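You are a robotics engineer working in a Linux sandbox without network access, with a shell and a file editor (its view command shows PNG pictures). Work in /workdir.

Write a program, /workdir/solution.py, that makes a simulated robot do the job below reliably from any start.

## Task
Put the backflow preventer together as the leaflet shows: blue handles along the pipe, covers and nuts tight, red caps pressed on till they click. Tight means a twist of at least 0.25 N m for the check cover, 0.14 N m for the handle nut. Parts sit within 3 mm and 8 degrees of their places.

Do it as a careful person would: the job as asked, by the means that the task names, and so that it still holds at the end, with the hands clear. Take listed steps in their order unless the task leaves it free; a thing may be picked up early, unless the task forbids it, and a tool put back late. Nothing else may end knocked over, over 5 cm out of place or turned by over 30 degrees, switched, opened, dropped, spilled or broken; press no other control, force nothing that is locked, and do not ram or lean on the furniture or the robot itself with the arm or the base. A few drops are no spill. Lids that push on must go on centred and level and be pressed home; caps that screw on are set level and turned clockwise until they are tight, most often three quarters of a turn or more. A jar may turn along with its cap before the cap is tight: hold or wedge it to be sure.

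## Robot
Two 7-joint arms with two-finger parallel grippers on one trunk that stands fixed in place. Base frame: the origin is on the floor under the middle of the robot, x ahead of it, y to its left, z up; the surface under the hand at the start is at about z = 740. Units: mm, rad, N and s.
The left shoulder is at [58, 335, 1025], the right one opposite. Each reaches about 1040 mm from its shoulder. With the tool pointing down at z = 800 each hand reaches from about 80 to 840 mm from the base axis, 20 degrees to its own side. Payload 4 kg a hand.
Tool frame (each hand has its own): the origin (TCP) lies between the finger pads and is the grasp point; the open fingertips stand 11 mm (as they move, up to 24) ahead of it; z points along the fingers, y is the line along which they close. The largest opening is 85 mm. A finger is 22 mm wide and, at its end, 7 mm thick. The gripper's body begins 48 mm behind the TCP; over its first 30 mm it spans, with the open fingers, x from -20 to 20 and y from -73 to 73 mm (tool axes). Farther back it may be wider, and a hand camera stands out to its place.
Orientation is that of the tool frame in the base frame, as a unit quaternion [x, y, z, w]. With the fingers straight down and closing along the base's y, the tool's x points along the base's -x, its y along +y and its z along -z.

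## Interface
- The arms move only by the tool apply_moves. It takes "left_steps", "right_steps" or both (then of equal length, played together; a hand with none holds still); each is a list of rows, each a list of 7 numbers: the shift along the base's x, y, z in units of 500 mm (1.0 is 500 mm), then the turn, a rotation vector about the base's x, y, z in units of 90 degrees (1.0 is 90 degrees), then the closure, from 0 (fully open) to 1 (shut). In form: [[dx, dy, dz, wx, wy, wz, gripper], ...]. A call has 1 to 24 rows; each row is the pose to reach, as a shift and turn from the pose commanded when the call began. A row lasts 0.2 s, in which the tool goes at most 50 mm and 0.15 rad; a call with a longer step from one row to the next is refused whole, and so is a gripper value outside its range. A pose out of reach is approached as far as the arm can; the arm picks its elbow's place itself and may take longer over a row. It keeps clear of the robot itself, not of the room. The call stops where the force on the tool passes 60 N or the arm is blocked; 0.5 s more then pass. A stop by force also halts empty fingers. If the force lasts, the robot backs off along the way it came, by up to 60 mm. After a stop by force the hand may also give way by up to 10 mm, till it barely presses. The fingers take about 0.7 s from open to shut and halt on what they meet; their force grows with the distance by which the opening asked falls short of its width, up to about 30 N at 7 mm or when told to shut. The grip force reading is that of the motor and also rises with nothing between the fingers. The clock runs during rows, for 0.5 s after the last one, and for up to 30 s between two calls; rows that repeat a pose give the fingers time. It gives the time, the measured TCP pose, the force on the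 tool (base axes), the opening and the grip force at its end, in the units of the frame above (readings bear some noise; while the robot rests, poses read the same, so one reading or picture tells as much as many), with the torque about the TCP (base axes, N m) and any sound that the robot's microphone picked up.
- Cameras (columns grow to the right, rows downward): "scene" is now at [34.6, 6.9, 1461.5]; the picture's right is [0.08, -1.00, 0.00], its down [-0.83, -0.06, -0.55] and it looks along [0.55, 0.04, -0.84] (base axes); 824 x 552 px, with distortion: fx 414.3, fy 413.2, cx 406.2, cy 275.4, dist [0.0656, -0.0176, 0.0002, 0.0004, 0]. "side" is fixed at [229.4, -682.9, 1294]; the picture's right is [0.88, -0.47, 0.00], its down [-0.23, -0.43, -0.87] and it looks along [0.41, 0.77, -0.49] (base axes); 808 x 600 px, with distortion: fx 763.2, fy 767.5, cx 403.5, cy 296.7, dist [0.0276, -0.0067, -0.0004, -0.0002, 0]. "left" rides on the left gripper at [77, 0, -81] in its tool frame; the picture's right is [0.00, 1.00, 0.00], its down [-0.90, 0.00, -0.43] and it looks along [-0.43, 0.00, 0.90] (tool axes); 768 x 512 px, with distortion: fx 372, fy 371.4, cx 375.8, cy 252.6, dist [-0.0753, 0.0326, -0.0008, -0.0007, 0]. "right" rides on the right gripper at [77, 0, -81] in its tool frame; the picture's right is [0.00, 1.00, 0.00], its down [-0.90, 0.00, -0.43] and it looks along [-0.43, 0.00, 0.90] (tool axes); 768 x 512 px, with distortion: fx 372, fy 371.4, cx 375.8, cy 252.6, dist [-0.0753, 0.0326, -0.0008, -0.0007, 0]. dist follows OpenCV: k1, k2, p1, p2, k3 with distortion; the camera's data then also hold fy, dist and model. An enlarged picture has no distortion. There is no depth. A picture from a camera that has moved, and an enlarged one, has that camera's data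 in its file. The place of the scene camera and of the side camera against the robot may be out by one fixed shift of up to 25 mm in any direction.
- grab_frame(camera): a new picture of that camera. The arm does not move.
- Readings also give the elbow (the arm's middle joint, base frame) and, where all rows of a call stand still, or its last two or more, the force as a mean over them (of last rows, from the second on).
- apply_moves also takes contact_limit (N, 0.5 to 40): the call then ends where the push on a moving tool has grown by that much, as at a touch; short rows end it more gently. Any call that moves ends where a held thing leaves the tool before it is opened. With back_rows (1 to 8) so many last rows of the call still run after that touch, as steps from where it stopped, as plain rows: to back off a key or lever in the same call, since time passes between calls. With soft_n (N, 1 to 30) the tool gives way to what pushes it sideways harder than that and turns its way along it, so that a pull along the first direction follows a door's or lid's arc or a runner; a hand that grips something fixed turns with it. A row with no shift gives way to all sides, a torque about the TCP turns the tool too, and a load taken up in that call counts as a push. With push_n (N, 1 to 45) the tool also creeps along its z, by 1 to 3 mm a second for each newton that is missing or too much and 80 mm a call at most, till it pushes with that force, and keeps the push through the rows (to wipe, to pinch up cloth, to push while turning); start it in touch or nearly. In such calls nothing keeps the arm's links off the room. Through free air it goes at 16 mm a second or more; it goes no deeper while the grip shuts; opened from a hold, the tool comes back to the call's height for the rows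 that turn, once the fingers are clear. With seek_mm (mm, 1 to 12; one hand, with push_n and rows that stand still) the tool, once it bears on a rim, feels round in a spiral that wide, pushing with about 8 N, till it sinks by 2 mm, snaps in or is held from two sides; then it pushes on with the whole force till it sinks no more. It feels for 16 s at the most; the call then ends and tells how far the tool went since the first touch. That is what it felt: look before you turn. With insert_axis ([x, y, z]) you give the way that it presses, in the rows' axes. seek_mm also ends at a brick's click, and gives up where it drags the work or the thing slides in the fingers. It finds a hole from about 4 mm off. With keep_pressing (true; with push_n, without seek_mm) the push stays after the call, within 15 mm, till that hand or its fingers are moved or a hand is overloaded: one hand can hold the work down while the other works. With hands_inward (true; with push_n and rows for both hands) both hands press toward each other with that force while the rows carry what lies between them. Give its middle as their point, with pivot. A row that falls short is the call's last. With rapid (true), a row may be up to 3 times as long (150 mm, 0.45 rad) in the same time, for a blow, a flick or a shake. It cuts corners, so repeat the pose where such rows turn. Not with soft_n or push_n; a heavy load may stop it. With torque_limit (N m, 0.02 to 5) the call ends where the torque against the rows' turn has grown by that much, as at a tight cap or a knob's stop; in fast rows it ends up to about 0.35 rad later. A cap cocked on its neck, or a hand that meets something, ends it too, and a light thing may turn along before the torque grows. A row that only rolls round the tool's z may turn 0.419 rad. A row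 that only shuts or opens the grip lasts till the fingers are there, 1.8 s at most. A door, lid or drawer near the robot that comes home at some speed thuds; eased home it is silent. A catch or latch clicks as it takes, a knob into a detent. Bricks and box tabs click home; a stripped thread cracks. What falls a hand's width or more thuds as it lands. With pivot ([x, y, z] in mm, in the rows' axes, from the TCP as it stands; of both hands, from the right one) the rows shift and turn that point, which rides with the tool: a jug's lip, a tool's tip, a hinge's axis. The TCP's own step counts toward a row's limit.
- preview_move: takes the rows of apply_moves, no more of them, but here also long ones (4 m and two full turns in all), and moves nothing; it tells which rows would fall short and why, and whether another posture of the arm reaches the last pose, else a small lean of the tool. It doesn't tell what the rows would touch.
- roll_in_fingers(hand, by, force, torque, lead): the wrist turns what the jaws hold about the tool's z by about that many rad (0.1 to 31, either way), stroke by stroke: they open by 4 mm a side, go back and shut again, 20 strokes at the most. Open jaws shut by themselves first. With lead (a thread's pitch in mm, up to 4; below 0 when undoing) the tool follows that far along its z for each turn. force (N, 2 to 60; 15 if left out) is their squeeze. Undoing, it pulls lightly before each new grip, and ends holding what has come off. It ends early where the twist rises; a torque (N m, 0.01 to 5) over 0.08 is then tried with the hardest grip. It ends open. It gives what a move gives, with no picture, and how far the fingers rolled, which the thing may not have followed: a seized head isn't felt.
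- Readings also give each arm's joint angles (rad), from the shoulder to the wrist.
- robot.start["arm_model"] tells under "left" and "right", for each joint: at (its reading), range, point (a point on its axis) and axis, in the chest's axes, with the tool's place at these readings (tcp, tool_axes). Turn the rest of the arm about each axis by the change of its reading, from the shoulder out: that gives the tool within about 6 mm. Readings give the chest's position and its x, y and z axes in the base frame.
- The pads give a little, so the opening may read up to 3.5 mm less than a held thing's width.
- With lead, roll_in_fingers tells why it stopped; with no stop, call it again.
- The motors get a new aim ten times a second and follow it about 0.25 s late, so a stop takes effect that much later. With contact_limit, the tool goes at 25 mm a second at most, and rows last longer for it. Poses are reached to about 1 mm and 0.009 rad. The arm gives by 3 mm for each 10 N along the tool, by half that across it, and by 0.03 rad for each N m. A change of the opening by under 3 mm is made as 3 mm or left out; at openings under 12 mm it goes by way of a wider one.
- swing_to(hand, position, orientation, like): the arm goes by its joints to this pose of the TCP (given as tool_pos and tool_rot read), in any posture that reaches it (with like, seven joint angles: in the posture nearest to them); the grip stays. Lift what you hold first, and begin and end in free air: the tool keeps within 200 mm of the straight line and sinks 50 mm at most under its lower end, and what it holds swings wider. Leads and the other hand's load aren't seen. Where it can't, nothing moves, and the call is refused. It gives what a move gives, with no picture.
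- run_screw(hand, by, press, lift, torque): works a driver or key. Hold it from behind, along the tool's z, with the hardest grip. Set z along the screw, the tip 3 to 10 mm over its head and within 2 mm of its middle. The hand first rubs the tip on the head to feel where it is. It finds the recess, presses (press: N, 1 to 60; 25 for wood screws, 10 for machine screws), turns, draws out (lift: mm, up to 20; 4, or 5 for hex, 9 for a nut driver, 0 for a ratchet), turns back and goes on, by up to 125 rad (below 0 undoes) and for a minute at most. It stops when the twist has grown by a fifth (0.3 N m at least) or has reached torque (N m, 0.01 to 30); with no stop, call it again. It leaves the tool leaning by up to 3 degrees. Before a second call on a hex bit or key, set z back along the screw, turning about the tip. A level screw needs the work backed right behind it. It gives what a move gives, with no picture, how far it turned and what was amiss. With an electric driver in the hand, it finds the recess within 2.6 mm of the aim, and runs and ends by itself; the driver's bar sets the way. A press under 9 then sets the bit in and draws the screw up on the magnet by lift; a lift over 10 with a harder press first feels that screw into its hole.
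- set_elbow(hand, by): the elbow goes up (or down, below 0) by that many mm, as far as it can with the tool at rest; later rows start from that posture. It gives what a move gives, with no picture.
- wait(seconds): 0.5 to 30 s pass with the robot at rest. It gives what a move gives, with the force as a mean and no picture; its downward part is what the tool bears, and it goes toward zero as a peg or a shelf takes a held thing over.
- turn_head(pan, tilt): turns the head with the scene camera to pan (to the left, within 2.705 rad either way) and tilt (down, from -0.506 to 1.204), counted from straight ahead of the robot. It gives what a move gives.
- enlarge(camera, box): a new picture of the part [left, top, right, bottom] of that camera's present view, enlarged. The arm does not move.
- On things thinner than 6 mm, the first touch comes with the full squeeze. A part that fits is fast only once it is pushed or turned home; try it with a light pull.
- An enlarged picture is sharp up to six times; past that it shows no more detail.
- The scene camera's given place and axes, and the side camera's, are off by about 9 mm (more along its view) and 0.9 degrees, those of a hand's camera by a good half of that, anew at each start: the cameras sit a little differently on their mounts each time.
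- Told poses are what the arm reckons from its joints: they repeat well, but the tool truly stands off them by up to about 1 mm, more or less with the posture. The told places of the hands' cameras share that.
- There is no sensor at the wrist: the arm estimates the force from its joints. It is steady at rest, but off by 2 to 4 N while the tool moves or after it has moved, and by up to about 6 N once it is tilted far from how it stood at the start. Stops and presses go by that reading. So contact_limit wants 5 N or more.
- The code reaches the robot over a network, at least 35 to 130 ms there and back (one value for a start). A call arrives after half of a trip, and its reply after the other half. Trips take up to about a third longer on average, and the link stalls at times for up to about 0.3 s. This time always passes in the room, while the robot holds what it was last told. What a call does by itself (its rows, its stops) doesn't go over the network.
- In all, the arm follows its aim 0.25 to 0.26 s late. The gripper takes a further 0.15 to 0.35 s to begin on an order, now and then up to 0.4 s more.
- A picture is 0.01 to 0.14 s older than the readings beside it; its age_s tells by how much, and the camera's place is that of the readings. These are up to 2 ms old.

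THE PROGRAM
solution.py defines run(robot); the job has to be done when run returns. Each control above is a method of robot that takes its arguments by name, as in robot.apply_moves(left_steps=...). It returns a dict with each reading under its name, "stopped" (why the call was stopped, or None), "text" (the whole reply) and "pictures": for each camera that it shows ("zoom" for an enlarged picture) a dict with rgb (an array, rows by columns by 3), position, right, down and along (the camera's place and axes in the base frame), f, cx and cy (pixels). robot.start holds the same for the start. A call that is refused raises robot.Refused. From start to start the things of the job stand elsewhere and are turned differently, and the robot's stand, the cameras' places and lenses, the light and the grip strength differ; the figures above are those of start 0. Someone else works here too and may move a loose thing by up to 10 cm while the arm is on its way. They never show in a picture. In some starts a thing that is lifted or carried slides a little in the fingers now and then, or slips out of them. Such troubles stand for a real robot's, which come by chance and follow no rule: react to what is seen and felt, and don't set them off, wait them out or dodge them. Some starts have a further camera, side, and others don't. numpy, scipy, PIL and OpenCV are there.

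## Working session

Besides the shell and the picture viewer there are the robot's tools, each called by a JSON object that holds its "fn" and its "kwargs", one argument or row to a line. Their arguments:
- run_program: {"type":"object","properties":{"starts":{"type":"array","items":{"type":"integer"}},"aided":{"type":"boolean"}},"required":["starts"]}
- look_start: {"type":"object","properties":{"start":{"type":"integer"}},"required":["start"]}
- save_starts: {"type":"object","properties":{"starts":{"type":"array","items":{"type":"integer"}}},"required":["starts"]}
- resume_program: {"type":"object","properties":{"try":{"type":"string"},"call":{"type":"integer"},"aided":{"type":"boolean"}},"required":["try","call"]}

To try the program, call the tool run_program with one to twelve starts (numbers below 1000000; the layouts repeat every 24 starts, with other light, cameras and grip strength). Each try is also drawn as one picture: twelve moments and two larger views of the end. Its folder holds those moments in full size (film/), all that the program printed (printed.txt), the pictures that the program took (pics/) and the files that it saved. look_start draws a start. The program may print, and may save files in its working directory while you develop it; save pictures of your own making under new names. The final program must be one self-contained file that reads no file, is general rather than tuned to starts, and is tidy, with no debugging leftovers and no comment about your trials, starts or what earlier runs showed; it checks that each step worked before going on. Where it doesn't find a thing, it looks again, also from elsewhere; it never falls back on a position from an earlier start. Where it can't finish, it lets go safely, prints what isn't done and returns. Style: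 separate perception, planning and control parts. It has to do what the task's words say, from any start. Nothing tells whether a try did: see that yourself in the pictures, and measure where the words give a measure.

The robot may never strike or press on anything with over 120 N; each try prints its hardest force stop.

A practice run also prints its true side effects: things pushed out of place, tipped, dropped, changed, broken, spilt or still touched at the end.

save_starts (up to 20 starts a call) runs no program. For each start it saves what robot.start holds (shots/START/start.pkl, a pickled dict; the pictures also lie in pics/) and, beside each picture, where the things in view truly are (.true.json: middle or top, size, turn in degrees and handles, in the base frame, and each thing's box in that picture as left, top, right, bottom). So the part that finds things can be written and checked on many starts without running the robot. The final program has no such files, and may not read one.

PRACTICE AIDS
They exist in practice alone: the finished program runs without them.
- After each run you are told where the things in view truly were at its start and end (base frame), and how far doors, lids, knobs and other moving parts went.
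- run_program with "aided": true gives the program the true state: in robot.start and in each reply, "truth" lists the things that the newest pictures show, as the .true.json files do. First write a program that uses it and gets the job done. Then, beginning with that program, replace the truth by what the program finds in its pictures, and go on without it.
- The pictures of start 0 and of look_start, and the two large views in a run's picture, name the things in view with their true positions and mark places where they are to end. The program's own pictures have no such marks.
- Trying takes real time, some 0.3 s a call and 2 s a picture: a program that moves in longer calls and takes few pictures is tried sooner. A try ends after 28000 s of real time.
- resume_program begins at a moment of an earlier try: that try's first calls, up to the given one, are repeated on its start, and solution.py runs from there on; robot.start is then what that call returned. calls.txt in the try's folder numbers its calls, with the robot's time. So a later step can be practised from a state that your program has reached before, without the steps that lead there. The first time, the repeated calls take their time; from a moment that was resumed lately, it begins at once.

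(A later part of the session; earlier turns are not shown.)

```bash
cd /workdir; cat src/30_vision.py src/34_measure.py
```

```text
# ======================================================================================
# Perception: pictures, and fitting shapes to their edges
# ======================================================================================

CAMERA_PITCH = np.radians(25.5)
CAMERA_MOUNT = pose((77, 0, -81), turn(-CAMERA_PITCH * Y) @ turn(np.pi / 2 * UP))
STANCE_ERROR = 0.35
GLINT = 0.6 * UP                    # from the middle of a wire to the light on it


def tints(rgb):
    """For each pixel the logarithms of red over green, of blue over green, and of the brightness."""
    red, green, blue = cv2.split(cv2.log(cv2.GaussianBlur(np.float32(rgb), (0, 0), 0.8) + 6))
    return red - green, blue - green, (red + green + blue) / 3


def table_tint(rgb):
    """The commonest green in a picture, which tells the camera's colour cast."""
    samples, tint = np.dstack(tints(rgb)[:2])[::4, ::4].reshape(-1, 2), np.array([-0.15, -0.17])
    for width in (0.12, 0.1, 0.07, 0.05, 0.04, 0.04):
        tint = np.average(samples, 0, np.exp(-0.5 * ((samples - tint) ** 2).sum(1) / width ** 2) + 1e-12)
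    return tint


def likeness(name, red, blue, light):
    """How much each pixel has the colour of this thing, from its tints against the table's."""
    if name == "table":
        return rise(np.hypot(red - 0.02, blue + 0.015), 0.13, 0.08)
    if name == "wood":
        return rise(red - 0.3 * blue, 0.1, 0.15) * rise(red, 0.62, 0.52) * rise(blue, 0.06, 0.0)
    if name == "plate":
        return rise(np.hypot(red - 0.04, blue - 0.22), 0.15, 0.09) * rise(light, 0.1, -0.1)
    if name == "cap":
        return rise(red + 0.8 * blue, 0.45, 0.75)
    if name == "handle":
        return rise(blue - red, 0.3, 0.55)
    if name == "poppet":
        return rise(-blue - 1.6 * red, -0.15, 0.1) * rise(-blue, 0.25, 0.45)
    if name == "cover":
        return rise(red - blue, 0.7, 0.95) * rise(-blue - 1.6 * red, 0.05, -0.15) * rise(red + 0.8 * blue, 0.5, 0.3)
    grey = rise(blue + 0.75 * red, 0.0, 0.18) * rise(red, 0.04, 0.1) * rise(red, 0.55, 0.4)
    if name == "gasket":
        return grey * rise(light, -0.3, -0.6)
    if name == "seat":
        return grey * rise(blue, -0.15, -0.05) * rise(light, -0.7, -0.3)
    return grey * rise(blue, -0.3, -0.05)


class View:
    """A hand camera's picture without distortion, and where it was taken from."""

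    def __init__(self, picture, tool, mount, tint, opening):
        self.focal = np.array([picture["f"], picture.get("fy", picture["f"])], float)
        self.centre = np.array([picture["cx"], picture["cy"]], float)
        self.rgb = np.asarray(picture["rgb"])
        if picture.get("dist") is not None:
            matrix = np.array([[self.focal[0], 0, self.centre[0]], [0, self.focal[1], self.centre[1]], [0, 0, 1]])
            self.rgb = cv2.undistort(self.rgb, matrix, np.array(picture["dist"], float))
        self.size = np.array(self.rgb.shape[1::-1])
        self.tool, self.mount, self.tint, self.fingers = tool, mount, tint, fingers_shape(opening)
        self.layers = []

    @property
    def pose(self):
        return self.tool @ self.mount

    @property
    def eye(self):
        return self.pose[:3, 3]

    @cached_property
    def colours(self):
        """The picture's tints against the table's. Warm colours that are overexposed get their red back."""
        red, blue, light = tints(self.rgb)
        red, blue = red - np.float32(self.tint[0]), blue - np.float32(self.tint[1])
        red[(self.rgb[..., 0] > 250) & (blue < -0.08) & (red < 0.3)] = 0.3
        table = np.hypot(red, blue) < 0.06
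        return red, blue, light - (np.median(light[table]) if table.mean() > 0.05 else np.median(light) - 0.15)

    def clear_of(self, solids=()):
        """1 where the picture shows neither the fingers nor one of these solids, else 0."""
        mask = np.ones(self.rgb.shape[:2], np.uint8)
        for shape, where in [(self.fingers, self.tool), *solids]:
            corners = np.clip(self.project(apply(where, shape.vertices)), -2e4, 2e4).round().astype(np.int32)
            for face in corners[shape.faces[shape.facing(apply(inverse(where), self.eye))]]:
                cv2.fillConvexPoly(mask, face, 0)
        return cv2.erode(mask, np.ones((5, 5)), borderValue=0).astype(np.float32)

    def pixels(self, local):
        return local[..., :2] / np.maximum(local[..., 2:], 1.0) * self.focal + self.centre

    def project(self, points):
        return self.pixels(apply(inverse(self.pose), points))

    def scale(self, point):
        """Pixels for each mm at this point."""
        return self.focal[0] / max(apply(inverse(self.pose), point)[2], 20.0)

    def shows(self, points, hiders=()):
        """Which of the points are in the picture, and neither behind the fingers nor behind these solids."""
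        pixels = self.project(points)
        shown = (pixels > 4).all(1) & (pixels < self.size - 5).all(1)
        for shape, where in [(self.fingers, self.tool), *hiders]:
            shown &= ~shape.hides(apply(inverse(where), self.eye), apply(inverse(where), points))
        return shown

    def layer(self, depth):
        """The smoothed picture, halved so many times."""
        while len(self.layers) <= depth:
            self.layers.append(cv2.pyrDown(self.layers[-1]) if self.layers
                               else cv2.GaussianBlur(self.rgb.astype(np.float32), (0, 0), 0.8))
        return self.layers[depth]

    def glints(self, point):
        """How much brighter and redder each pixel is than its surroundings, on the scale of a wire at this point."""
        red, _, light = self.colours
        image = np.float32(light + 4 * np.minimum(red, 0.2))
        fine, coarse = (cv2.GaussianBlur(image, (0, 0), width * self.scale(point)) for width in (0.4, 1.4))
        return np.tanh((fine - coarse) / 0.15) * self.clear_of()

    def edges_across(self, pixels, normals, reach):
        """The strongest edges that cross short lines: their offsets in pixels, weights and pixel size."""
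        depth = int(np.clip(np.ceil(np.log2(reach / 9)), 0, 3))
        steps = np.arange(-np.ceil(reach / 2 ** depth) - 2, np.ceil(reach / 2 ** depth) + 3)
        line = pixels[:, None] / 2 ** depth + steps[:, None] * normals[:, None]
        profile = 0
        for aside in (-2, 0, 2):
            where = (line + aside * normals[:, None, ::-1] * (1, -1)).astype(np.float32)
            profile += cv2.remap(self.layer(depth), where, None, cv2.INTER_LINEAR, borderMode=cv2.BORDER_REPLICATE) / 3
        slope = np.linalg.norm(profile[:, 2:] - profile[:, :-2], axis=2) / 2
        a, b, c = slope[:, :-2], slope[:, 1:-1], slope[:, 2:]
        strength = np.where((b > a) & (b >= c), b, 0)
        offset = steps[2:-2] + np.clip(0.5 * (a - c) / np.minimum(a - 2 * b + c, -1e-6), -0.5, 0.5)
        best = np.argsort(-strength, 1)[:, :4]
        strength = np.take_along_axis(strength, best, 1) ** 2
        return np.take_along_axis(offset, best, 1) * 2 ** depth, strength / (strength + 30), 2 ** depth


def play_about(lever, axes, shifts, turns):
    """Rows of shift and turn for a pose that may slide along these axes, and turn round them with this lever."""
    return np.array([np.r_[size * axis, 0, 0, 0] for size, axis in zip(shifts, axes)]
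                    + [size * np.r_[np.cross(axis, lever), axis] for size, axis in zip(turns, axes)])


@dataclass
class Fit:
    pose: np.ndarray
    match: float = 0.0              # the share of the outline that lies on edges in the pictures
    outline: float = 0.0            # how many points of outline were looked at
    mount_error: tuple = (0.0,) * 6


def edge_evidence(shape, where, view, camera, reach, hiders):
    """For points on the shape's outline: how its shift and turn, and the camera's, move each across
    its edge, and the picture's edges near it. All are in pixels of the layer that was searched."""
    eye, scale = camera[:3, 3], view.scale(where[:3, 3])
    spacing = max(5.0, 0.6 * reach * scale) / view.focal[0]
    local, along = shape.on_edges(*shape.outline(apply(inverse(where), eye), spacing))
    points, along = apply(where, local), along @ where[:3, :3].T
    keep = view.shows(points, hiders)
    if keep.sum() < 4:
        return None
    points, seen, along = points[keep], apply(inverse(camera), points[keep]), along[keep] @ camera[:3, :3]
    pixels = view.pixels(seen)
    normals = unit(view.pixels(seen + 0.01 * along) - pixels)[:, ::-1] * (1, -1)
    offsets, weights, size = view.edges_across(pixels, normals, max(reach * scale, 3.0))
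    pull = np.c_[normals * view.focal, -(normals * (pixels - view.centre)).sum(1)] / seen[:, 2:] / size
    outer = pull @ camera[:3, :3].T
    return (np.c_[outer, np.cross(points - where[:3, 3], outer)], -np.c_[pull, np.cross(seen, pull)],
            offsets / size, weights)


def fit_shape(shape, guess, views, doubt, reaches, hiders=(), stance=STANCE_ERROR, mount_doubt=None):
    """Moves the shape till its edges lie on the pictures' edges.

    doubt is how far the guess may be out (six standard deviations, or their covariance); reaches are the
    distances at which edges are sought, pass by pass. The tool may stand off each told pose by stance.
    With mount_doubt, the camera's seat on the hand is fitted too."""
    stations = [tuple(view.tool[:3, 3]) for view in views]
    slots = [12 + 3 * list(dict.fromkeys(stations)).index(station) for station in stations]
    spread = np.full(max(slots) + 3, max(stance, 1e-6))
    spread[6:12] = 1e-6 if mount_doubt is None else mount_doubt
    prior = np.diag(spread ** -2.0)
    prior[:6, :6] = np.linalg.inv(doubt if np.ndim(doubt) == 2 else np.diag(np.square(doubt)))
    state, match = np.zeros(len(spread)), 0.0
    for reach in reaches:
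        rows = []
        for view, slot in zip(views, slots):
            camera = shifted(view.pose, state[slot:slot + 3]) @ nudged(np.eye(4), state[6:12])
            evidence = edge_evidence(shape, nudged(guess, state[:6]), view, camera, reach, hiders)
            if evidence:
                slope = np.zeros((len(evidence[0]), len(state)))
                slope[:, :6], slope[:, 6:12], slope[:, slot:slot + 3] = *evidence[:2], -evidence[0][:, :3]
                rows.append((slope, *evidence[2:]))
        if not rows:
            return Fit(guess)
        slope, offsets, weights = map(np.concatenate, zip(*rows))
        step = np.zeros(len(state))
        for width in np.geomspace(max(np.abs(offsets).max() / 2, 1.0), 1.0, 7):
            share = weights * np.exp(-0.5 * ((offsets - (slope @ step)[:, None]) / width) ** 2)
            total = share.sum(1)
            trust = total / (total + 0.15) / (2 * width) ** 2
            step = np.linalg.solve(slope.T @ (slope * trust[:, None]) + prior,
                                   slope.T @ (trust * (share * offsets).sum(1) / (total + 1e-9)) - prior @ state)
        state, match = state + step, float(share.max(1).mean())
    return Fit(nudged(guess, state[:6]), match, len(offsets), state[6:12])


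def spring_pose(middle, axis, like):
    """The spring's pose with this middle and axis that is turned least from another."""
    return pose(middle, swing(like[:3, 2], axis) @ like[:3, :3]) @ pose(-SPRING.middle)


def fit_wire(guess, views, moves):
    """Moves the spring till its wire runs along the pictures' glints; the shiny wire shows no true outline.

    The rows of moves are the shifts and turns by which the guess may be out. The best of many random poses
    are kept and scattered anew, ever less widely."""
    chance, wire, middle = np.random.default_rng(0), wire_points(np.linspace(-4, 4, 75)), apply(guess, SPRING.middle)
    glints, best = [view.glints(middle) for view in views], np.zeros((1, len(moves) + 2))
    for scatter in np.r_[1, np.geomspace(0.4, 0.02, 13)]:
        states = best[chance.integers(len(best), size=3000)]
        states += scatter * chance.normal(size=states.shape) * chance.random((len(states), 1)) ** 0.5
        steps, spin, screw = states[:, 2:] @ moves, 3 * states[:, :1], 2 * states[:, 1:2]
        rots = Rotation.from_rotvec(steps[:, 3:]).as_matrix() @ guess[:3, :3]
        origins = guess[:3, 3] + steps[:, :3] + rots[:, :, 2] * (SPRING.middle[2] + screw * 4.95 / (2 * np.pi))
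        rots = rots @ Rotation.from_rotvec((spin + screw) * UP).as_matrix()
        points = wire @ rots.transpose(0, 2, 1) + origins[:, None] + GLINT
        scores = np.mean([cv2.remap(image, np.float32(view.project(points)), None, cv2.INTER_LINEAR).mean(1)
                          for view, image in zip(views, glints)], 0)
        order = np.argsort(0.008 * np.square(states[:, 1:]).sum(1) - scores)
        best = states[order[:150]]
    return Fit(spring_pose(origins[order[0]], rots[order[0], :, 2], guess), 1.25 * float(scores[order[0]]))


# ======================================================================================
# Perception: measuring things from close by
# ======================================================================================

MOUNT_DOUBT = [4, 4, 8, 0.01, 0.01, 0.01]


def fit_mount(views, body, hiders=()):
    """From wide and enlarged views in turn: the body's fit and the camera's seat on the hand."""
    for these, doubt, reaches in ((views[::2], [15, 15, 2, 0.003, 0.003, 0.1], [20, 14, 9, 5, 3, 2]),
                                  (views, [5, 5, 2, 0.002, 0.002, 0.1], [4, 2, 1, 0.6, 0.4])):
        fit = fit_shape(BODY, body, these, doubt, reaches, hiders, mount_doubt=MOUNT_DOUBT)
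        body, mount = fit.pose, views[0].mount @ nudged(np.eye(4), np.array(fit.mount_error))
        for view in views:
            view.mount = mount
    return fit, mount


def refit_wire(spring, views, shift):
    """The spring fitted by its wire: from where it is thought to be, and if that fails from lying level there."""
    def fit_from(guess):
        lever = -guess[:3, :3] @ SPRING.middle
        return fit_wire(guess, views, play_about(lever, np.eye(3), [2.5 * shift] * 3, [0.17 * shift] * 3))

    fit, axis = fit_from(spring.pose), spring.pose[:3, 2]
    middle = spring.middle - UP * min(abs(axis[2]) * SPRING.middle[2], spring.middle[2] - TABLE - 7.7)
    for by in np.radians([0, 30, -30, 60, -60, 90]) if shift > 1 else ():
        if fit.match < 0.45 or (by == 0 and 0.1 < abs(axis[2]) < 0.95):
            lying = spring_pose(middle, level(heading(axis) + by), spring.pose)
            fit = max(fit, fit_from(lying), key=lambda fit: fit.match)
    middle, axis = apply(fit.pose, SPRING.middle), fit.pose[:3, 2]
    axis = UP * np.sign(axis[2]) if length(axis[:2]) < 0.04 else axis
    return Part(SPRING, spring_pose(middle, axis, spring.pose), fit.match)


def refit_outline(part, views, hiders, shift):
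    """The part fitted by its outline. One that stands straight is kept so; one close to a surface is put on it."""
    lean, reaches = 0.05 if part.tilt > 0.02 else 1e-3, [2, 1, 0.6, 0.4]
    fit = fit_shape(part.kind.shape, part.pose, views, [shift, shift, shift, lean, lean, 0.05], reaches, hiders)
    found = Part(part.kind, fit.pose, fit.match)
    for surface, above in ((TABLE, 3), (BOARD, 2)):
        if surface - 5 < found.foot < surface + above:
            fit = fit_shape(part.kind.shape, shifted(found.pose, (surface - found.foot) * UP), views,
                            [shift, shift, 0.01, lean / 5, lean / 5, 0.05], reaches, hiders)
            return Part(part.kind, fit.pose, fit.match)
    return found


def refit(part, views, hiders=(), shift=1.5):
    """The part fitted anew, from a pose that is out by about this shift."""
    found = refit_outline(part, views, hiders, shift)
    if part.kind is not SPRING:
        return found
    by_wire = refit_wire(part, views, shift)
    return found if np.sin(found.tilt) < 0.02 and found.match > by_wire.match else by_wire


def find_near(kind, views, near, hiders):
    """The part that close-ups show near a point. It must stand out by its colour as well as fit their edges."""
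    part = refit(recognise(kind, views, near, 13, hiders), views, hiders)
    part.match *= rise(standing_out(part, views), 0.02, 0.14)
    return part


def convincing(part):
    """Whether a fit is good enough to act on."""
    return part.match > (0.5 if part.kind is NUT else 0.36)


def refit_body(body, views, hiders):
    """The body fitted to views from one place: from where it was, and if that fits badly from round there too."""
    best = fit_shape(BODY, body, views, [2, 2, 1, 0.002, 0.002, 0.01],
                     [2, 1, 0.6, 0.4] if len(views) > 1 else [5, 3, 1.5, 0.8], hiders, stance=0)
    for shift in (0 * X, X, -X, Y, -Y):
        if best.match < 0.5:
            rough = fit_shape(BODY, shifted(body, 6 * shift), views[:1], [6, 6, 0.5, 0.002, 0.002, 0.04],
                              [10, 6, 3, 1.5], hiders, stance=0)
            fit = fit_shape(BODY, rough.pose, views, [2, 2, 1, 0.002, 0.002, 0.01], [2, 1, 0.6, 0.4], hiders, stance=0)
            best = max(best, fit, key=lambda fit: fit.match)
    return best


def fit_load(load, hold, view, play=1.0):
    """A held part's pose in the tool's frame. The pads centre it; it may have slid or pivoted between them."""
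    guess = view.tool @ load.pose
    lever = guess[:3, 3] - apply(view.tool, (fingertip(hold.width) - 4) * UP)
    shifts, turns = ((1.5,) * 3, (0.06,) * 3) if hold is WALL_PINCH else ((play, 0.3, play), (0.01, 0.03 * play, 0.02))
    moves = play_about(lever, view.tool[:3, :3].T, shifts, turns)
    if load.kind is SPRING:
        fit = fit_wire(guess, [view], moves)
    else:
        fit = fit_shape(load.kind.shape, guess, [view], moves.T @ moves, np.geomspace(2.5 * play, 0.3, 5), stance=0)
    return Part(load.kind, inverse(view.tool) @ fit.pose, fit.match)


def colour_share(part, views, hiders):
    """How much of the part's surface in sight has the colour that it should have."""
    samples = []
    for view in views:
        points = apply(part.pose, part.kind.shape.surface(apply(inverse(part.pose), view.eye), 400))
        columns, rows = np.int32(view.project(points[view.shows(points, hiders)])).T
        samples += list(likeness(part.kind.name, *(tint[rows, columns] for tint in view.colours)))
    return float(np.sum(samples)) / max(len(samples), 10)


def fit_at_place(kind, where, views, hiders):
    """The best fit of a part that should be at about this pose, turned anyhow if it is screwed on.
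    The edges of an empty place may fit too, so the match counts only with the right colour."""
    spins = np.radians([0, 15, 30, 45] if kind.tight else [0])
    fit = max((fit_shape(kind.shape, where @ pose(rot=turn(spin * UP)), views, [0.6, 0.6, 2.5, 0.03, 0.03, 0.12],
                         [2.5, 1.5, 0.8, 0.4], hiders) for spin in spins), key=lambda fit: fit.match)
    return Part(kind, fit.pose, fit.match * rise(colour_share(Part(kind, fit.pose), views, hiders), 0.03, 0.13))


def offsets(part, body, place):
    """How far a part is off its place: sideways, upward, and in angle."""
    local = Part(part.kind, inverse(body) @ part.pose)
    local = local.flipped() if part.kind.two_way and local.tilt > np.pi / 2 else local
    askew = abs(wrap(heading(local.pose[:3, 0]), np.pi)) if part.kind is HANDLE else 0
    return length(local.middle[:2] - place), local.pose[2, 3] - part.kind.home, max(local.tilt, askew)


def blocks(part, body, place):
    """Whether a part is in the way at one of its places."""
    return length(part.middle - apply(body, (*place, part.kind.entry))) < 36


def sits_home(part, body, place):
    aside, above, angle = offsets(part, body, place)
    return convincing(part) and aside < 2.5 and abs(above) < (4 if part.kind is SPRING else 2.8) and angle < 0.125


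def is_started(part, body, place):
    """Whether a part sits so that pressing or turning will bring it home."""
    aside, above, angle = offsets(part, body, place)
    if part.kind is GASKET:
        return aside < 13 and above < 22 and angle < 0.8
    return (part.kind is CAP or part.kind.tight) and aside < 3 and above < 11 and angle < 0.17
```

```bash
cd /workdir; cat src/32_find.py src/40_arm.py
```

```text
# ======================================================================================
# Perception: maps of the table, and finding the body and the parts
# ======================================================================================

CELL, MAP_CORNER, MAP_SHAPE = 2.0, np.array([180.0, -680.0]), (420, 760)


def cells(points):
    """The map's row and column under each point."""
    index = np.clip(np.rint((points[..., :2] - MAP_CORNER) / CELL), 0, np.array(MAP_SHAPE) - 1).astype(np.intp)
    return index[..., 0], index[..., 1]


def cell_points(rows, columns, height):
    return np.stack([MAP_CORNER[0] + CELL * rows, MAP_CORNER[1] + CELL * columns, height + 0 * rows], -1)


def disc(radius):
    return cv2.getStructuringElement(cv2.MORPH_ELLIPSE, (2 * round(radius / CELL) + 1,) * 2)


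def map_to_picture(view, height):
    """The homography from the map, at this height, to the view's pixels."""
    plane = np.array([[0, CELL, MAP_CORNER[0]], [CELL, 0, MAP_CORNER[1]], [0, 0, height], [0, 0, 1]])
    return np.c_[np.diag([*view.focal, 1])[:, :2], [*view.centre, 1]] @ inverse(view.pose)[:3] @ plane


def from_above(view, image, height):
    """An image of the view laid onto the map, as if all in it were at this height."""
    return cv2.warpPerspective(image, map_to_picture(view, height), MAP_SHAPE[::-1],
                               flags=cv2.INTER_LINEAR | cv2.WARP_INVERSE_MAP)


class Survey:
    """Views of the table, with what is already known in them left out."""

    def __init__(self, views, known=()):
        self.views, self.known, self.clear = views, list(known), [view.clear_of(known) for view in views]

    def leave_out(self, solids):
        self.known += solids
        self.clear = [clear * view.clear_of(solids) for view, clear in zip(self.views, self.clear)]

    def confine(self, area):
        """Leaves out what does not stand against this area of the table."""
        for view, clear in zip(self.views, self.clear):
            clear *= cv2.warpPerspective(np.uint8(area), map_to_picture(view, TABLE), tuple(map(int, view.size)))

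    def showing(self, point, count):
        """The nearest views that show the point and what is round it."""
        around = point + 15 * np.array([X, Y, -X, -Y])
        views = [view for view, clear in zip(self.views, self.clear) if view.shows(around).all()
                 and clear[tuple(np.int32(view.project(around).T[::-1]))].any()]
        return sorted(views, key=lambda view: length(view.eye - point))[:count]

    def images(self, *names):
        return [clear * np.minimum(sum(likeness(name, *view.colours) for name in names), 1)
                for view, clear in zip(self.views, self.clear)]

    def laid(self, images, height):
        return np.array([from_above(view, image, height) for view, image in zip(self.views, images)])

    def agreed(self, images, height):
        """The mean of the images over the views that show each cell at this height."""
        return self.laid(images, height).sum(0) / (self.laid(self.clear, height).sum(0) + 0.3)


def stamp(heights, shape, where):
    """Raises a map of heights to a solid's upper faces."""
    points = apply(where, shape.vertices)
    faces = shape.faces[shape.normals @ where[2, :3] > 0.01]
    tops, layer = points[faces, 2].max(1), np.zeros_like(heights)
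    corners = np.rint((points[:, 1::-1] - MAP_CORNER[::-1]) / CELL).astype(np.int32)
    for k in np.argsort(tops):
        cv2.fillConvexPoly(layer, corners[faces[k]], float(tops[k]))
    np.maximum(heights, layer, out=heights)


@dataclass
class Ground:
    """The fixed things: the heights of table, boards and whatever is large; where the table is, and where bare."""
    heights: np.ndarray
    top: np.ndarray
    bare: np.ndarray


def hull(points):
    """The map of the convex hull of these (column, row) cells."""
    return cv2.fillConvexPoly(np.zeros(MAP_SHAPE, np.uint8), cv2.convexHull(np.int32(points)), 1) > 0


def opened(image, radius):
    """The map without what is narrower than a disc of this radius."""
    return cv2.morphologyEx(np.float32(image), cv2.MORPH_OPEN, disc(radius))


def closed(image, radius):
    """The map without the gaps that are narrower than a disc of this radius."""
    return cv2.morphologyEx(np.float32(image), cv2.MORPH_CLOSE, disc(radius))


def depth_in(area):
    """For each cell, how far it lies inside the area."""
    return cv2.distanceTransform(np.uint8(area), cv2.DIST_L2, 5) * CELL


def map_ground(survey, body):
    """A cell is as high as the lowest point over it through which table, board or cloth was seen.
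    What is taller than the cloth is the leaflet, which leans away from the robot."""
    table, plate = survey.images("table"), np.zeros(MAP_SHAPE, np.float32)
    stamp(plate, block((-172, -72, 0), (172, 72, 1)), body)
    green = opened(survey.agreed(table, TABLE) > 0.5, 8) > 0
    corners = np.argwhere(green)[:, ::-1]
    top, room = hull(corners), hull(np.vstack([corners, corners * (1, 0)]))
    wood = opened((survey.agreed(survey.images("wood"), BOARD) > 0.5) & top & (plate == 0), 8)
    patches, _ = ndimage.label(opened(closed(wood, 14), 36))
    boards = np.zeros(MAP_SHAPE, bool)
    for patch in np.flatnonzero(np.bincount(patches.ravel()) * CELL ** 2 > 8000)[1:]:
        boards |= hull(np.rint(cv2.boxPoints(cv2.minAreaRect(np.float32(np.argwhere(patches == patch)[:, ::-1])))))
    cloth = cv2.dilate(opened(survey.agreed(survey.images("cap"), CLOTH - 30) > 0.4, 15), disc(30)) > 0
    lowest = np.float32(np.select([boards | (plate > 0) | ~top, cloth], [TABLE, CLOTH], TALL))
    bare, beside = np.zeros(MAP_SHAPE, bool), cv2.dilate(np.uint8(green), disc(30)) & top
    for view, seen in zip(survey.views, survey.laid(table, TABLE) * beside > 0.8):
        bare |= seen
        eye = (view.eye[1::-1] - MAP_CORNER[::-1]) / CELL
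        for height in np.arange(TABLE, min(TALL, view.eye[2] - 50), 15):
            shrink = (view.eye[2] - height) / (view.eye[2] - TABLE)
            through = cv2.warpAffine(np.uint8(seen & green | boards), np.c_[shrink * np.eye(2), (1 - shrink) * eye],
                                     MAP_SHAPE[::-1]) > 0
            lowest[through] = np.minimum(lowest[through], height)
    lowest[bare] = TABLE
    large = np.minimum(lowest, cv2.dilate(opened(closed(lowest, 4), 40), disc(20)))
    ramp = 2 * CELL * np.arange(MAP_SHAPE[0])[:, None]
    large = np.where(large > CLOTH + 40, np.minimum.accumulate(large - ramp) + ramp, large)
    return Ground(np.float32(np.select([~room, boards], [TALL, BOARD], large)), top, bare & ~boards)


def find_body(survey, shape=BODY, mount_doubt=None):
    """Finds the plate by its colour, then fits the body's shape to it either way round."""
    plate = survey.agreed(survey.images("plate"), TABLE + 10)[::2, ::2]
    offsets = np.moveaxis(np.mgrid[-48:49, -48:49], 0, -1) * 2 * CELL
    guesses = []
    for yaw in np.radians(np.arange(0, 180, 3)):
        along, across = np.abs(offsets @ level(yaw)[:2]), np.abs(offsets @ level(yaw + np.pi / 2)[:2])
        inside = (along < 160) & (across < 60)
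        score = cv2.filter2D(plate, -1, np.float32(inside) * 2 - ((along < 176) & (across < 76)),
                             borderType=cv2.BORDER_CONSTANT)
        guesses.append((score.max(), yaw, np.unravel_index(score.argmax(), score.shape)))
    _, yaw, (row, column) = max(guesses)
    middle = cell_points(2 * row, 2 * column, TABLE)
    views = survey.showing(middle, 3)
    return max((fit_shape(shape, pose(middle, turn(a * UP)), views, [10, 10, 0.1, 1e-3, 1e-3, 0.08], [12, 8, 5, 3, 2],
                          stance=STANCE_ERROR if mount_doubt is None else 3.0, mount_doubt=mount_doubt)
                for a in (yaw, yaw + np.pi)), key=lambda fit: fit.match)


def colour_patches(kind, survey, area):
    """The points of the area at which the views agree best on a patch of the part's colour and size."""
    images, size = survey.images(kind.name), np.hypot(*kind.shape.vertices[:, :2].T).max()
    heights, scores = TABLE + np.arange(min(size, kind.middle[2]), kind.middle[2] + 21, 5), []
    for height in heights:
        colour = survey.agreed(images, height) ** 1.5
        scores.append(cv2.filter2D(colour - opened(colour, size + 4), -1, disc(size) / disc(size).sum()))
    best = np.max(scores, 0) * area
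    while best.max() > 0.04:
        row, column = np.unravel_index(best.argmax(), MAP_SHAPE)
        yield cell_points(row, column, heights[np.argmax([score[row, column] for score in scores])])
        cv2.circle(best, (int(column), int(row)), round(1.4 * kind.radius / CELL), 0, -1)


SIGHT_LINES = sphere(np.radians(12))


@lru_cache(None)
def templates(kind):
    """The attitudes in which a part is sought; and, for each line of sight, points of its outline,
    their directions, and points of its surface, all about its middle."""
    axes = [axis for axis in sphere(np.radians(15)) if axis[2] > -1e-6 or not kind.two_way]
    spins = np.arange(0, kind.spin - 1e-6, np.radians(15)) if kind.spin else [0.0]
    attitudes = np.array([swing(UP, axis) @ turn(spin * UP) for axis in axes for spin in spins])
    shape, looks = kind.shape.at(-kind.middle), []
    for eye in SIGHT_LINES * 250:
        edge, share = shape.outline(eye, kind.radius / 250 / 12)
        chosen = np.linspace(0, len(edge), 64, False).astype(int)
        looks.append((*shape.on_edges(edge[chosen], share[chosen]), shape.surface(eye, 24)))
    return (attitudes, *map(np.array, zip(*looks)))


def template_scores(kind, view, near, offsets, pixel):
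    """How well the view bears out the part in each attitude, with its middle at each offset from near."""
    attitudes, *looks = templates(kind)
    distance = length(view.eye - near)
    frame = swing(view.pose[:3, 2], near - view.eye) @ view.pose[:3, :3]

    def flat(points):
        local = points @ frame
        return local[..., :2] * distance / (distance + local[..., 2:]) / pixel

    shifts = np.rint(flat(offsets)).astype(int)
    play = np.abs(shifts).max()
    half = play + int(1.15 * kind.radius / pixel) + 2
    grid = np.moveaxis(np.mgrid[-half:half + 1, -half:half + 1], 0, -1)
    where = view.project(near + grid * pixel @ frame[:, :2].T).astype(np.float32)
    depth = int(np.clip(np.log2(1.3 * pixel * view.scale(near)), 0, 3))
    patch = cv2.remap(view.layer(depth), where / 2 ** depth, None, cv2.INTER_LINEAR)
    slopes = np.gradient(patch, axis=(0, 1))
    tensor = ((slopes[0] + 1j * slopes[1]) ** 2).sum(2)
    channels = [abs(tensor) / (abs(tensor) + 120) * np.cos(np.angle(tensor) / 2 - k * np.pi / 8) ** 6 for k in range(8)]
    channels.append(likeness(kind.name, *(cv2.remap(tint, where, None, cv2.INTER_LINEAR) for tint in view.colours)))
    shown = view.shows((near + grid * pixel @ frame[:, :2].T).reshape(-1, 3)).reshape(grid.shape[:2])
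    windows = np.lib.stride_tricks.sliding_window_view(np.float32(np.where(shown, channels, 0.3)),
                                                       (2 * play + 1,) * 2, (1, 2))
    line = np.argmax((view.eye - near) @ attitudes @ SIGHT_LINES.T, 1)
    outline, along, surface = (look[line] @ attitudes.transpose(0, 2, 1) for look in looks)
    along = along @ frame
    channel = np.rint(np.arctan2(-along[..., 0], along[..., 1]) / (np.pi / 8)).astype(int) % 8
    total = 0
    for points, channel, weight in ((outline, channel, 1.0), (surface, np.full(surface.shape[:2], 8), 0.5)):
        index = np.rint(flat(points)).astype(int) + half - play
        total += weight * sum(windows[channel[:, k], index[:, k, 0], index[:, k, 1]]
                              for k in range(points.shape[1])) / points.shape[1]
    return total[:, shifts[:, 0] + play, shifts[:, 1] + play]


def standing_out(part, views):
    """How much more of the part's colour the views show inside its outline than just outside."""
    gains = [0.0]
    for view in views:
        corners, rim = view.project(apply(part.pose, part.kind.shape.vertices)), 5 * view.scale(part.middle)
        low = np.int32(np.clip(corners.min(0) - rim, 0, view.size - 1))
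        high = np.int32(np.clip(corners.max(0) + rim, low + 1, view.size))
        colour = likeness(part.kind.name, *(tint[low[1]:high[1], low[0]:high[0]] for tint in view.colours))
        outside = np.ones(colour.shape, np.uint8)
        for face in np.int32(np.rint(corners - low))[part.kind.shape.faces]:
            cv2.fillConvexPoly(outside, face, 0)
        away = cv2.distanceTransform(outside, cv2.DIST_L2, 3) / rim
        inner, outer = colour[away == 0], colour[(away > 0.25) & (away < 1)]
        if len(inner) and len(outer):
            gains.append(inner.mean() - outer.mean())
    return max(float(np.sum(gains)) / (len(views) + 0.3), 0.0)


def recognise(kind, views, near, within, hiders=()):
    """The pose, with its middle within so many mm of near, in which the part explains the views best."""
    pixel = max(kind.radius / 16, 0.7)
    steps = np.arange(-round(within / pixel), round(within / pixel) + 1) * pixel
    offsets = np.array(list(itertools.product(steps, steps, steps[::2])))
    attitudes = templates(kind)[0]
    scores = sum(template_scores(kind, view, near, offsets, pixel) for view in views)
    lowest = (attitudes[:, 2] @ (kind.shape.vertices - kind.middle).T).min(1)
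    scores[lowest[:, None] + offsets[:, 2] + near[2] < TABLE - 3] = 0
    best, axes = scores.max(1), attitudes[:, :, 2]
    chosen = [np.argmax(best * (axes[:, 2] > 0.999))]
    for _ in range(5):
        chosen.append(np.argmax(best))
        alike = axes @ axes[chosen[-1]]
        best = best * ((np.abs(alike) if kind.two_way else alike) < 0.93)
    finest = 2.5 / max(view.scale(near) for view in views)
    found = []
    for rank, k in enumerate(chosen):
        guess = pose(near + offsets[scores[k].argmax()], attitudes[k])
        lean = 0.15 if rank else 1e-3
        fit = fit_shape(kind.shape.at(-kind.middle), guess, views, [3, 3, 3, lean, lean, 0.15],
                        np.geomspace(2.5 * pixel, min(finest, pixel), 5), hiders)
        part = Part(kind, fit.pose @ pose(-kind.middle), fit.match)
        found.append(((fit.match - 0.15) * fit.outline ** 0.5 * (0.3 + standing_out(part, views))
                      * (1.0 if rank else 1.08), rank, part))
    return max(found)[2]


def candidates(kind, survey, area, count):
    """What may be parts of this kind in an area of the map, each with its rating."""
    rated = []
    for point in itertools.islice(colour_patches(kind, survey, area), count):
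        views = survey.showing(point, 4)
        if views:
            part = recognise(kind, views, point, 10, survey.known[:1])
            rated.append((part.match * (0.3 + standing_out(part, views)), part))
    return rated


def strays(kind, views, assembly):
    """What may be parts of this kind that have fallen onto the plate."""
    body, area = assembly[0][1], np.zeros(MAP_SHAPE, np.float32)
    stamp(area, block((-166, -66, 0), (166, 66, 1)), body)
    return candidates(kind, Survey(views, [(FITTINGS, body), *assembly[1:]]), area > 0, 6)


def dismissals(part, dismissed):
    """How often a closer look has found no such part there."""
    return sum(old.kind is part.kind and length(old.middle - part.middle) < 15 for old in dismissed)


def find_parts(survey, ground, wanted, dismissed, others=()):
    """The likeliest so many parts of each kind, among those in the survey and these other candidates.

    Kinds that are easily told come first and are then left out. A part comes later where a closer look
    has found none before."""
    def rank(rating, part):
        return -rating * 0.5 ** dismissals(part, dismissed)

    tall = (ground.heights > BOARD) & (cv2.dilate(ground.heights, disc(80)) > CLOTH + 40)
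    survey.confine(cv2.erode(np.uint8(ground.top), disc(6)) & cv2.erode(np.uint8(~tall), disc(20)))
    area = cv2.erode(np.uint8(ground.top), disc(40), borderValue=0) & cv2.erode(np.uint8(~tall), disc(26))
    parts = []
    for kind in (COVER, HANDLE, POPPET, CAP, SEAT, GASKET, SPRING, NUT):
        rated = candidates(kind, survey, area, wanted[kind] and wanted[kind] + 6)
        chosen = []
        for rating, part in sorted(rated + [pair for pair in others if pair[1].kind is kind], key=lambda p: rank(*p)):
            part.rating = rating  #DEV
            if rating > 0.22 and all(length((other.middle - part.middle)[:2]) > 12 for other in chosen):
                chosen.append(part)
        find_parts.extra[kind] = chosen[wanted[kind]:]  #DEV
        parts += chosen[:wanted[kind]]
        survey.leave_out([part.solid for part in chosen[:wanted[kind]]])
    return parts
find_parts.extra = {}  #DEV


# ======================================================================================
# Planning: what an arm can reach, and by which way
# ======================================================================================

DOWN = np.diag([-1.0, 1.0, -1.0])


def tool_rot(yaw, lean=(0, 0, 0)):
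    """The tool turned by yaw from its resting orientation, then leant by a horizontal rotation vector."""
    return turn(lean) @ turn(yaw * UP) @ DOWN


def yaw_and_lean(rot):
    lean = rotvec_of(swing(-UP, rot[:, 2])) if rot[2, 2] > -1 + 1e-10 else np.zeros(3)
    return heading((turn(-lean) @ rot @ DOWN)[:, 0]), lean


def righted(tool, most):
    """The tool's pose with no more than this lean."""
    yaw, lean = yaw_and_lean(tool[:3, :3])
    return pose(tool[:3, 3], tool_rot(yaw, unit(lean) * min(length(lean), most)))


def between(start, goal, step, turn_step, laps=0):
    """Poses along the straight line from start to goal, which turn the short way round and so many laps more."""
    (yaw0, lean0), (yaw1, lean1) = yaw_and_lean(start[:3, :3]), yaw_and_lean(goal[:3, :3])
    shift, by = goal[:3, 3] - start[:3, 3], wrap(yaw1 - yaw0) + 2 * np.pi * laps
    count = int(np.ceil(max(length(shift) / step, np.hypot(by, length(lean1 - lean0)) / turn_step, 1)))
    return [pose(start[:3, 3] + shift * t, tool_rot(yaw0 + by * t, lean0 + (lean1 - lean0) * t))
            for t in np.arange(1, count + 1) / count]


class Reach:
    """A shoulder-elbow-wrist model of one arm, with the elbow up."""

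    def __init__(self, model, chest):
        point = np.array(model["point"])
        self.shoulder = point[1] + chest
        self.upper, self.fore = length(point[3] - point[1]), length(point[5] - point[3])
        self.hand = length(model["tcp"] - point[5])
        self.roll_sign = -np.sign(np.dot(model["axis"][6], np.array(model["tool_axes"])[2]))
        self.bend_limit = model["range"][5][1]
        self.missed = []

    def wrist(self, tool):
        return tool[:3, 3] - self.hand * tool[:3, 2]

    def azimuth(self, point):
        return heading(point - self.shoulder)

    def elbow(self, tool):
        line = self.wrist(tool) - self.shoulder
        span, along = length(line), unit(line)
        near = min((span ** 2 + self.upper ** 2 - self.fore ** 2) / (2 * span), self.upper)
        return self.shoulder + near * along + np.sqrt(self.upper ** 2 - near ** 2) * unit(UP - along[2] * along)

    def ring(self, tool):
        """The wrist's level distance from the shoulder, and the least and most that it may be at that height."""
        line = self.wrist(tool) - self.shoulder
        least = max(280 ** 2 - line[2] ** 2, self.fore ** 2 - (self.upper - line[2]) ** 2, 150 ** 2) ** 0.5
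        return length(line[:2]), least, max((self.upper + self.fore - 12) ** 2 - line[2] ** 2, 0) ** 0.5

    def spare(self, tool):
        """How far, in mm, the pose is from being out of reach; below zero if it is."""
        out, least, most = self.ring(tool)
        bend = angle_between(self.wrist(tool) - self.elbow(tool), tool[:3, 2])
        return min(most - out, out - least, (self.bend_limit - 0.08 - bend) * 200)

    def strain(self, *tools):
        """A cost for working in these poses. It grows near the arm's limits, the sooner the more the tool leans,
        with a wrist bent backward, and near poses that the arm has failed to reach."""
        spare = min(self.spare(tool) for tool in tools)
        twist = abs(self.twist(tools[0])) if spare > 0 else np.inf
        if twist > 2.9:
            return np.inf
        return (0.3 * max(25 - spare, 0) + 0.5 * twist + 14 * max(twist - 2.4 + 1.2 * (1 + tools[0][2, 2]), 0)
                + 40 * max(-0.1 - np.dot(*self.hinge(tools[0])), 0)
                + sum(40 for other in self.missed if apart(other, tools[0]) < 80))

    def pulled_in(self, tool):
        """The nearest pose at this height that the arm reaches with ease."""
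        out, least, most = self.ring(tool)
        return shifted(tool, (np.clip(out, least + 20, most - 6) - out) * level(self.azimuth(self.wrist(tool))))

    def hinge(self, tool):
        """The wrist's axis of bending, as long as the sine of the bend; and that axis with the hand hanging down."""
        return (np.cross(tool[:3, 2], unit(self.wrist(tool) - self.elbow(tool))),
                np.cross(level(self.azimuth(self.wrist(tool))), UP))

    def twist(self, tool):
        """The last joint's angle: zero with the camera on the far side, growing with yaw."""
        hinge, across = self.hinge(tool)
        hinge = hinge * np.sign(hinge @ across) + 0.1 * across
        return -float(np.arctan2(hinge @ tool[:3, 0], hinge @ tool[:3, 1]))

    def laps(self, start, goal, twist):
        """The whole turns to add to the short way from start to goal, for the last joint to stay in its range."""
        twist += wrap(self.twist(start) - twist)
        twist += (wrap(yaw_and_lean(goal[:3, :3])[0] - yaw_and_lean(start[:3, :3])[0])
                  - wrap(self.azimuth(self.wrist(goal)) - self.azimuth(self.wrist(start))))
        return round((self.twist(goal) - twist) / (2 * np.pi))
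```

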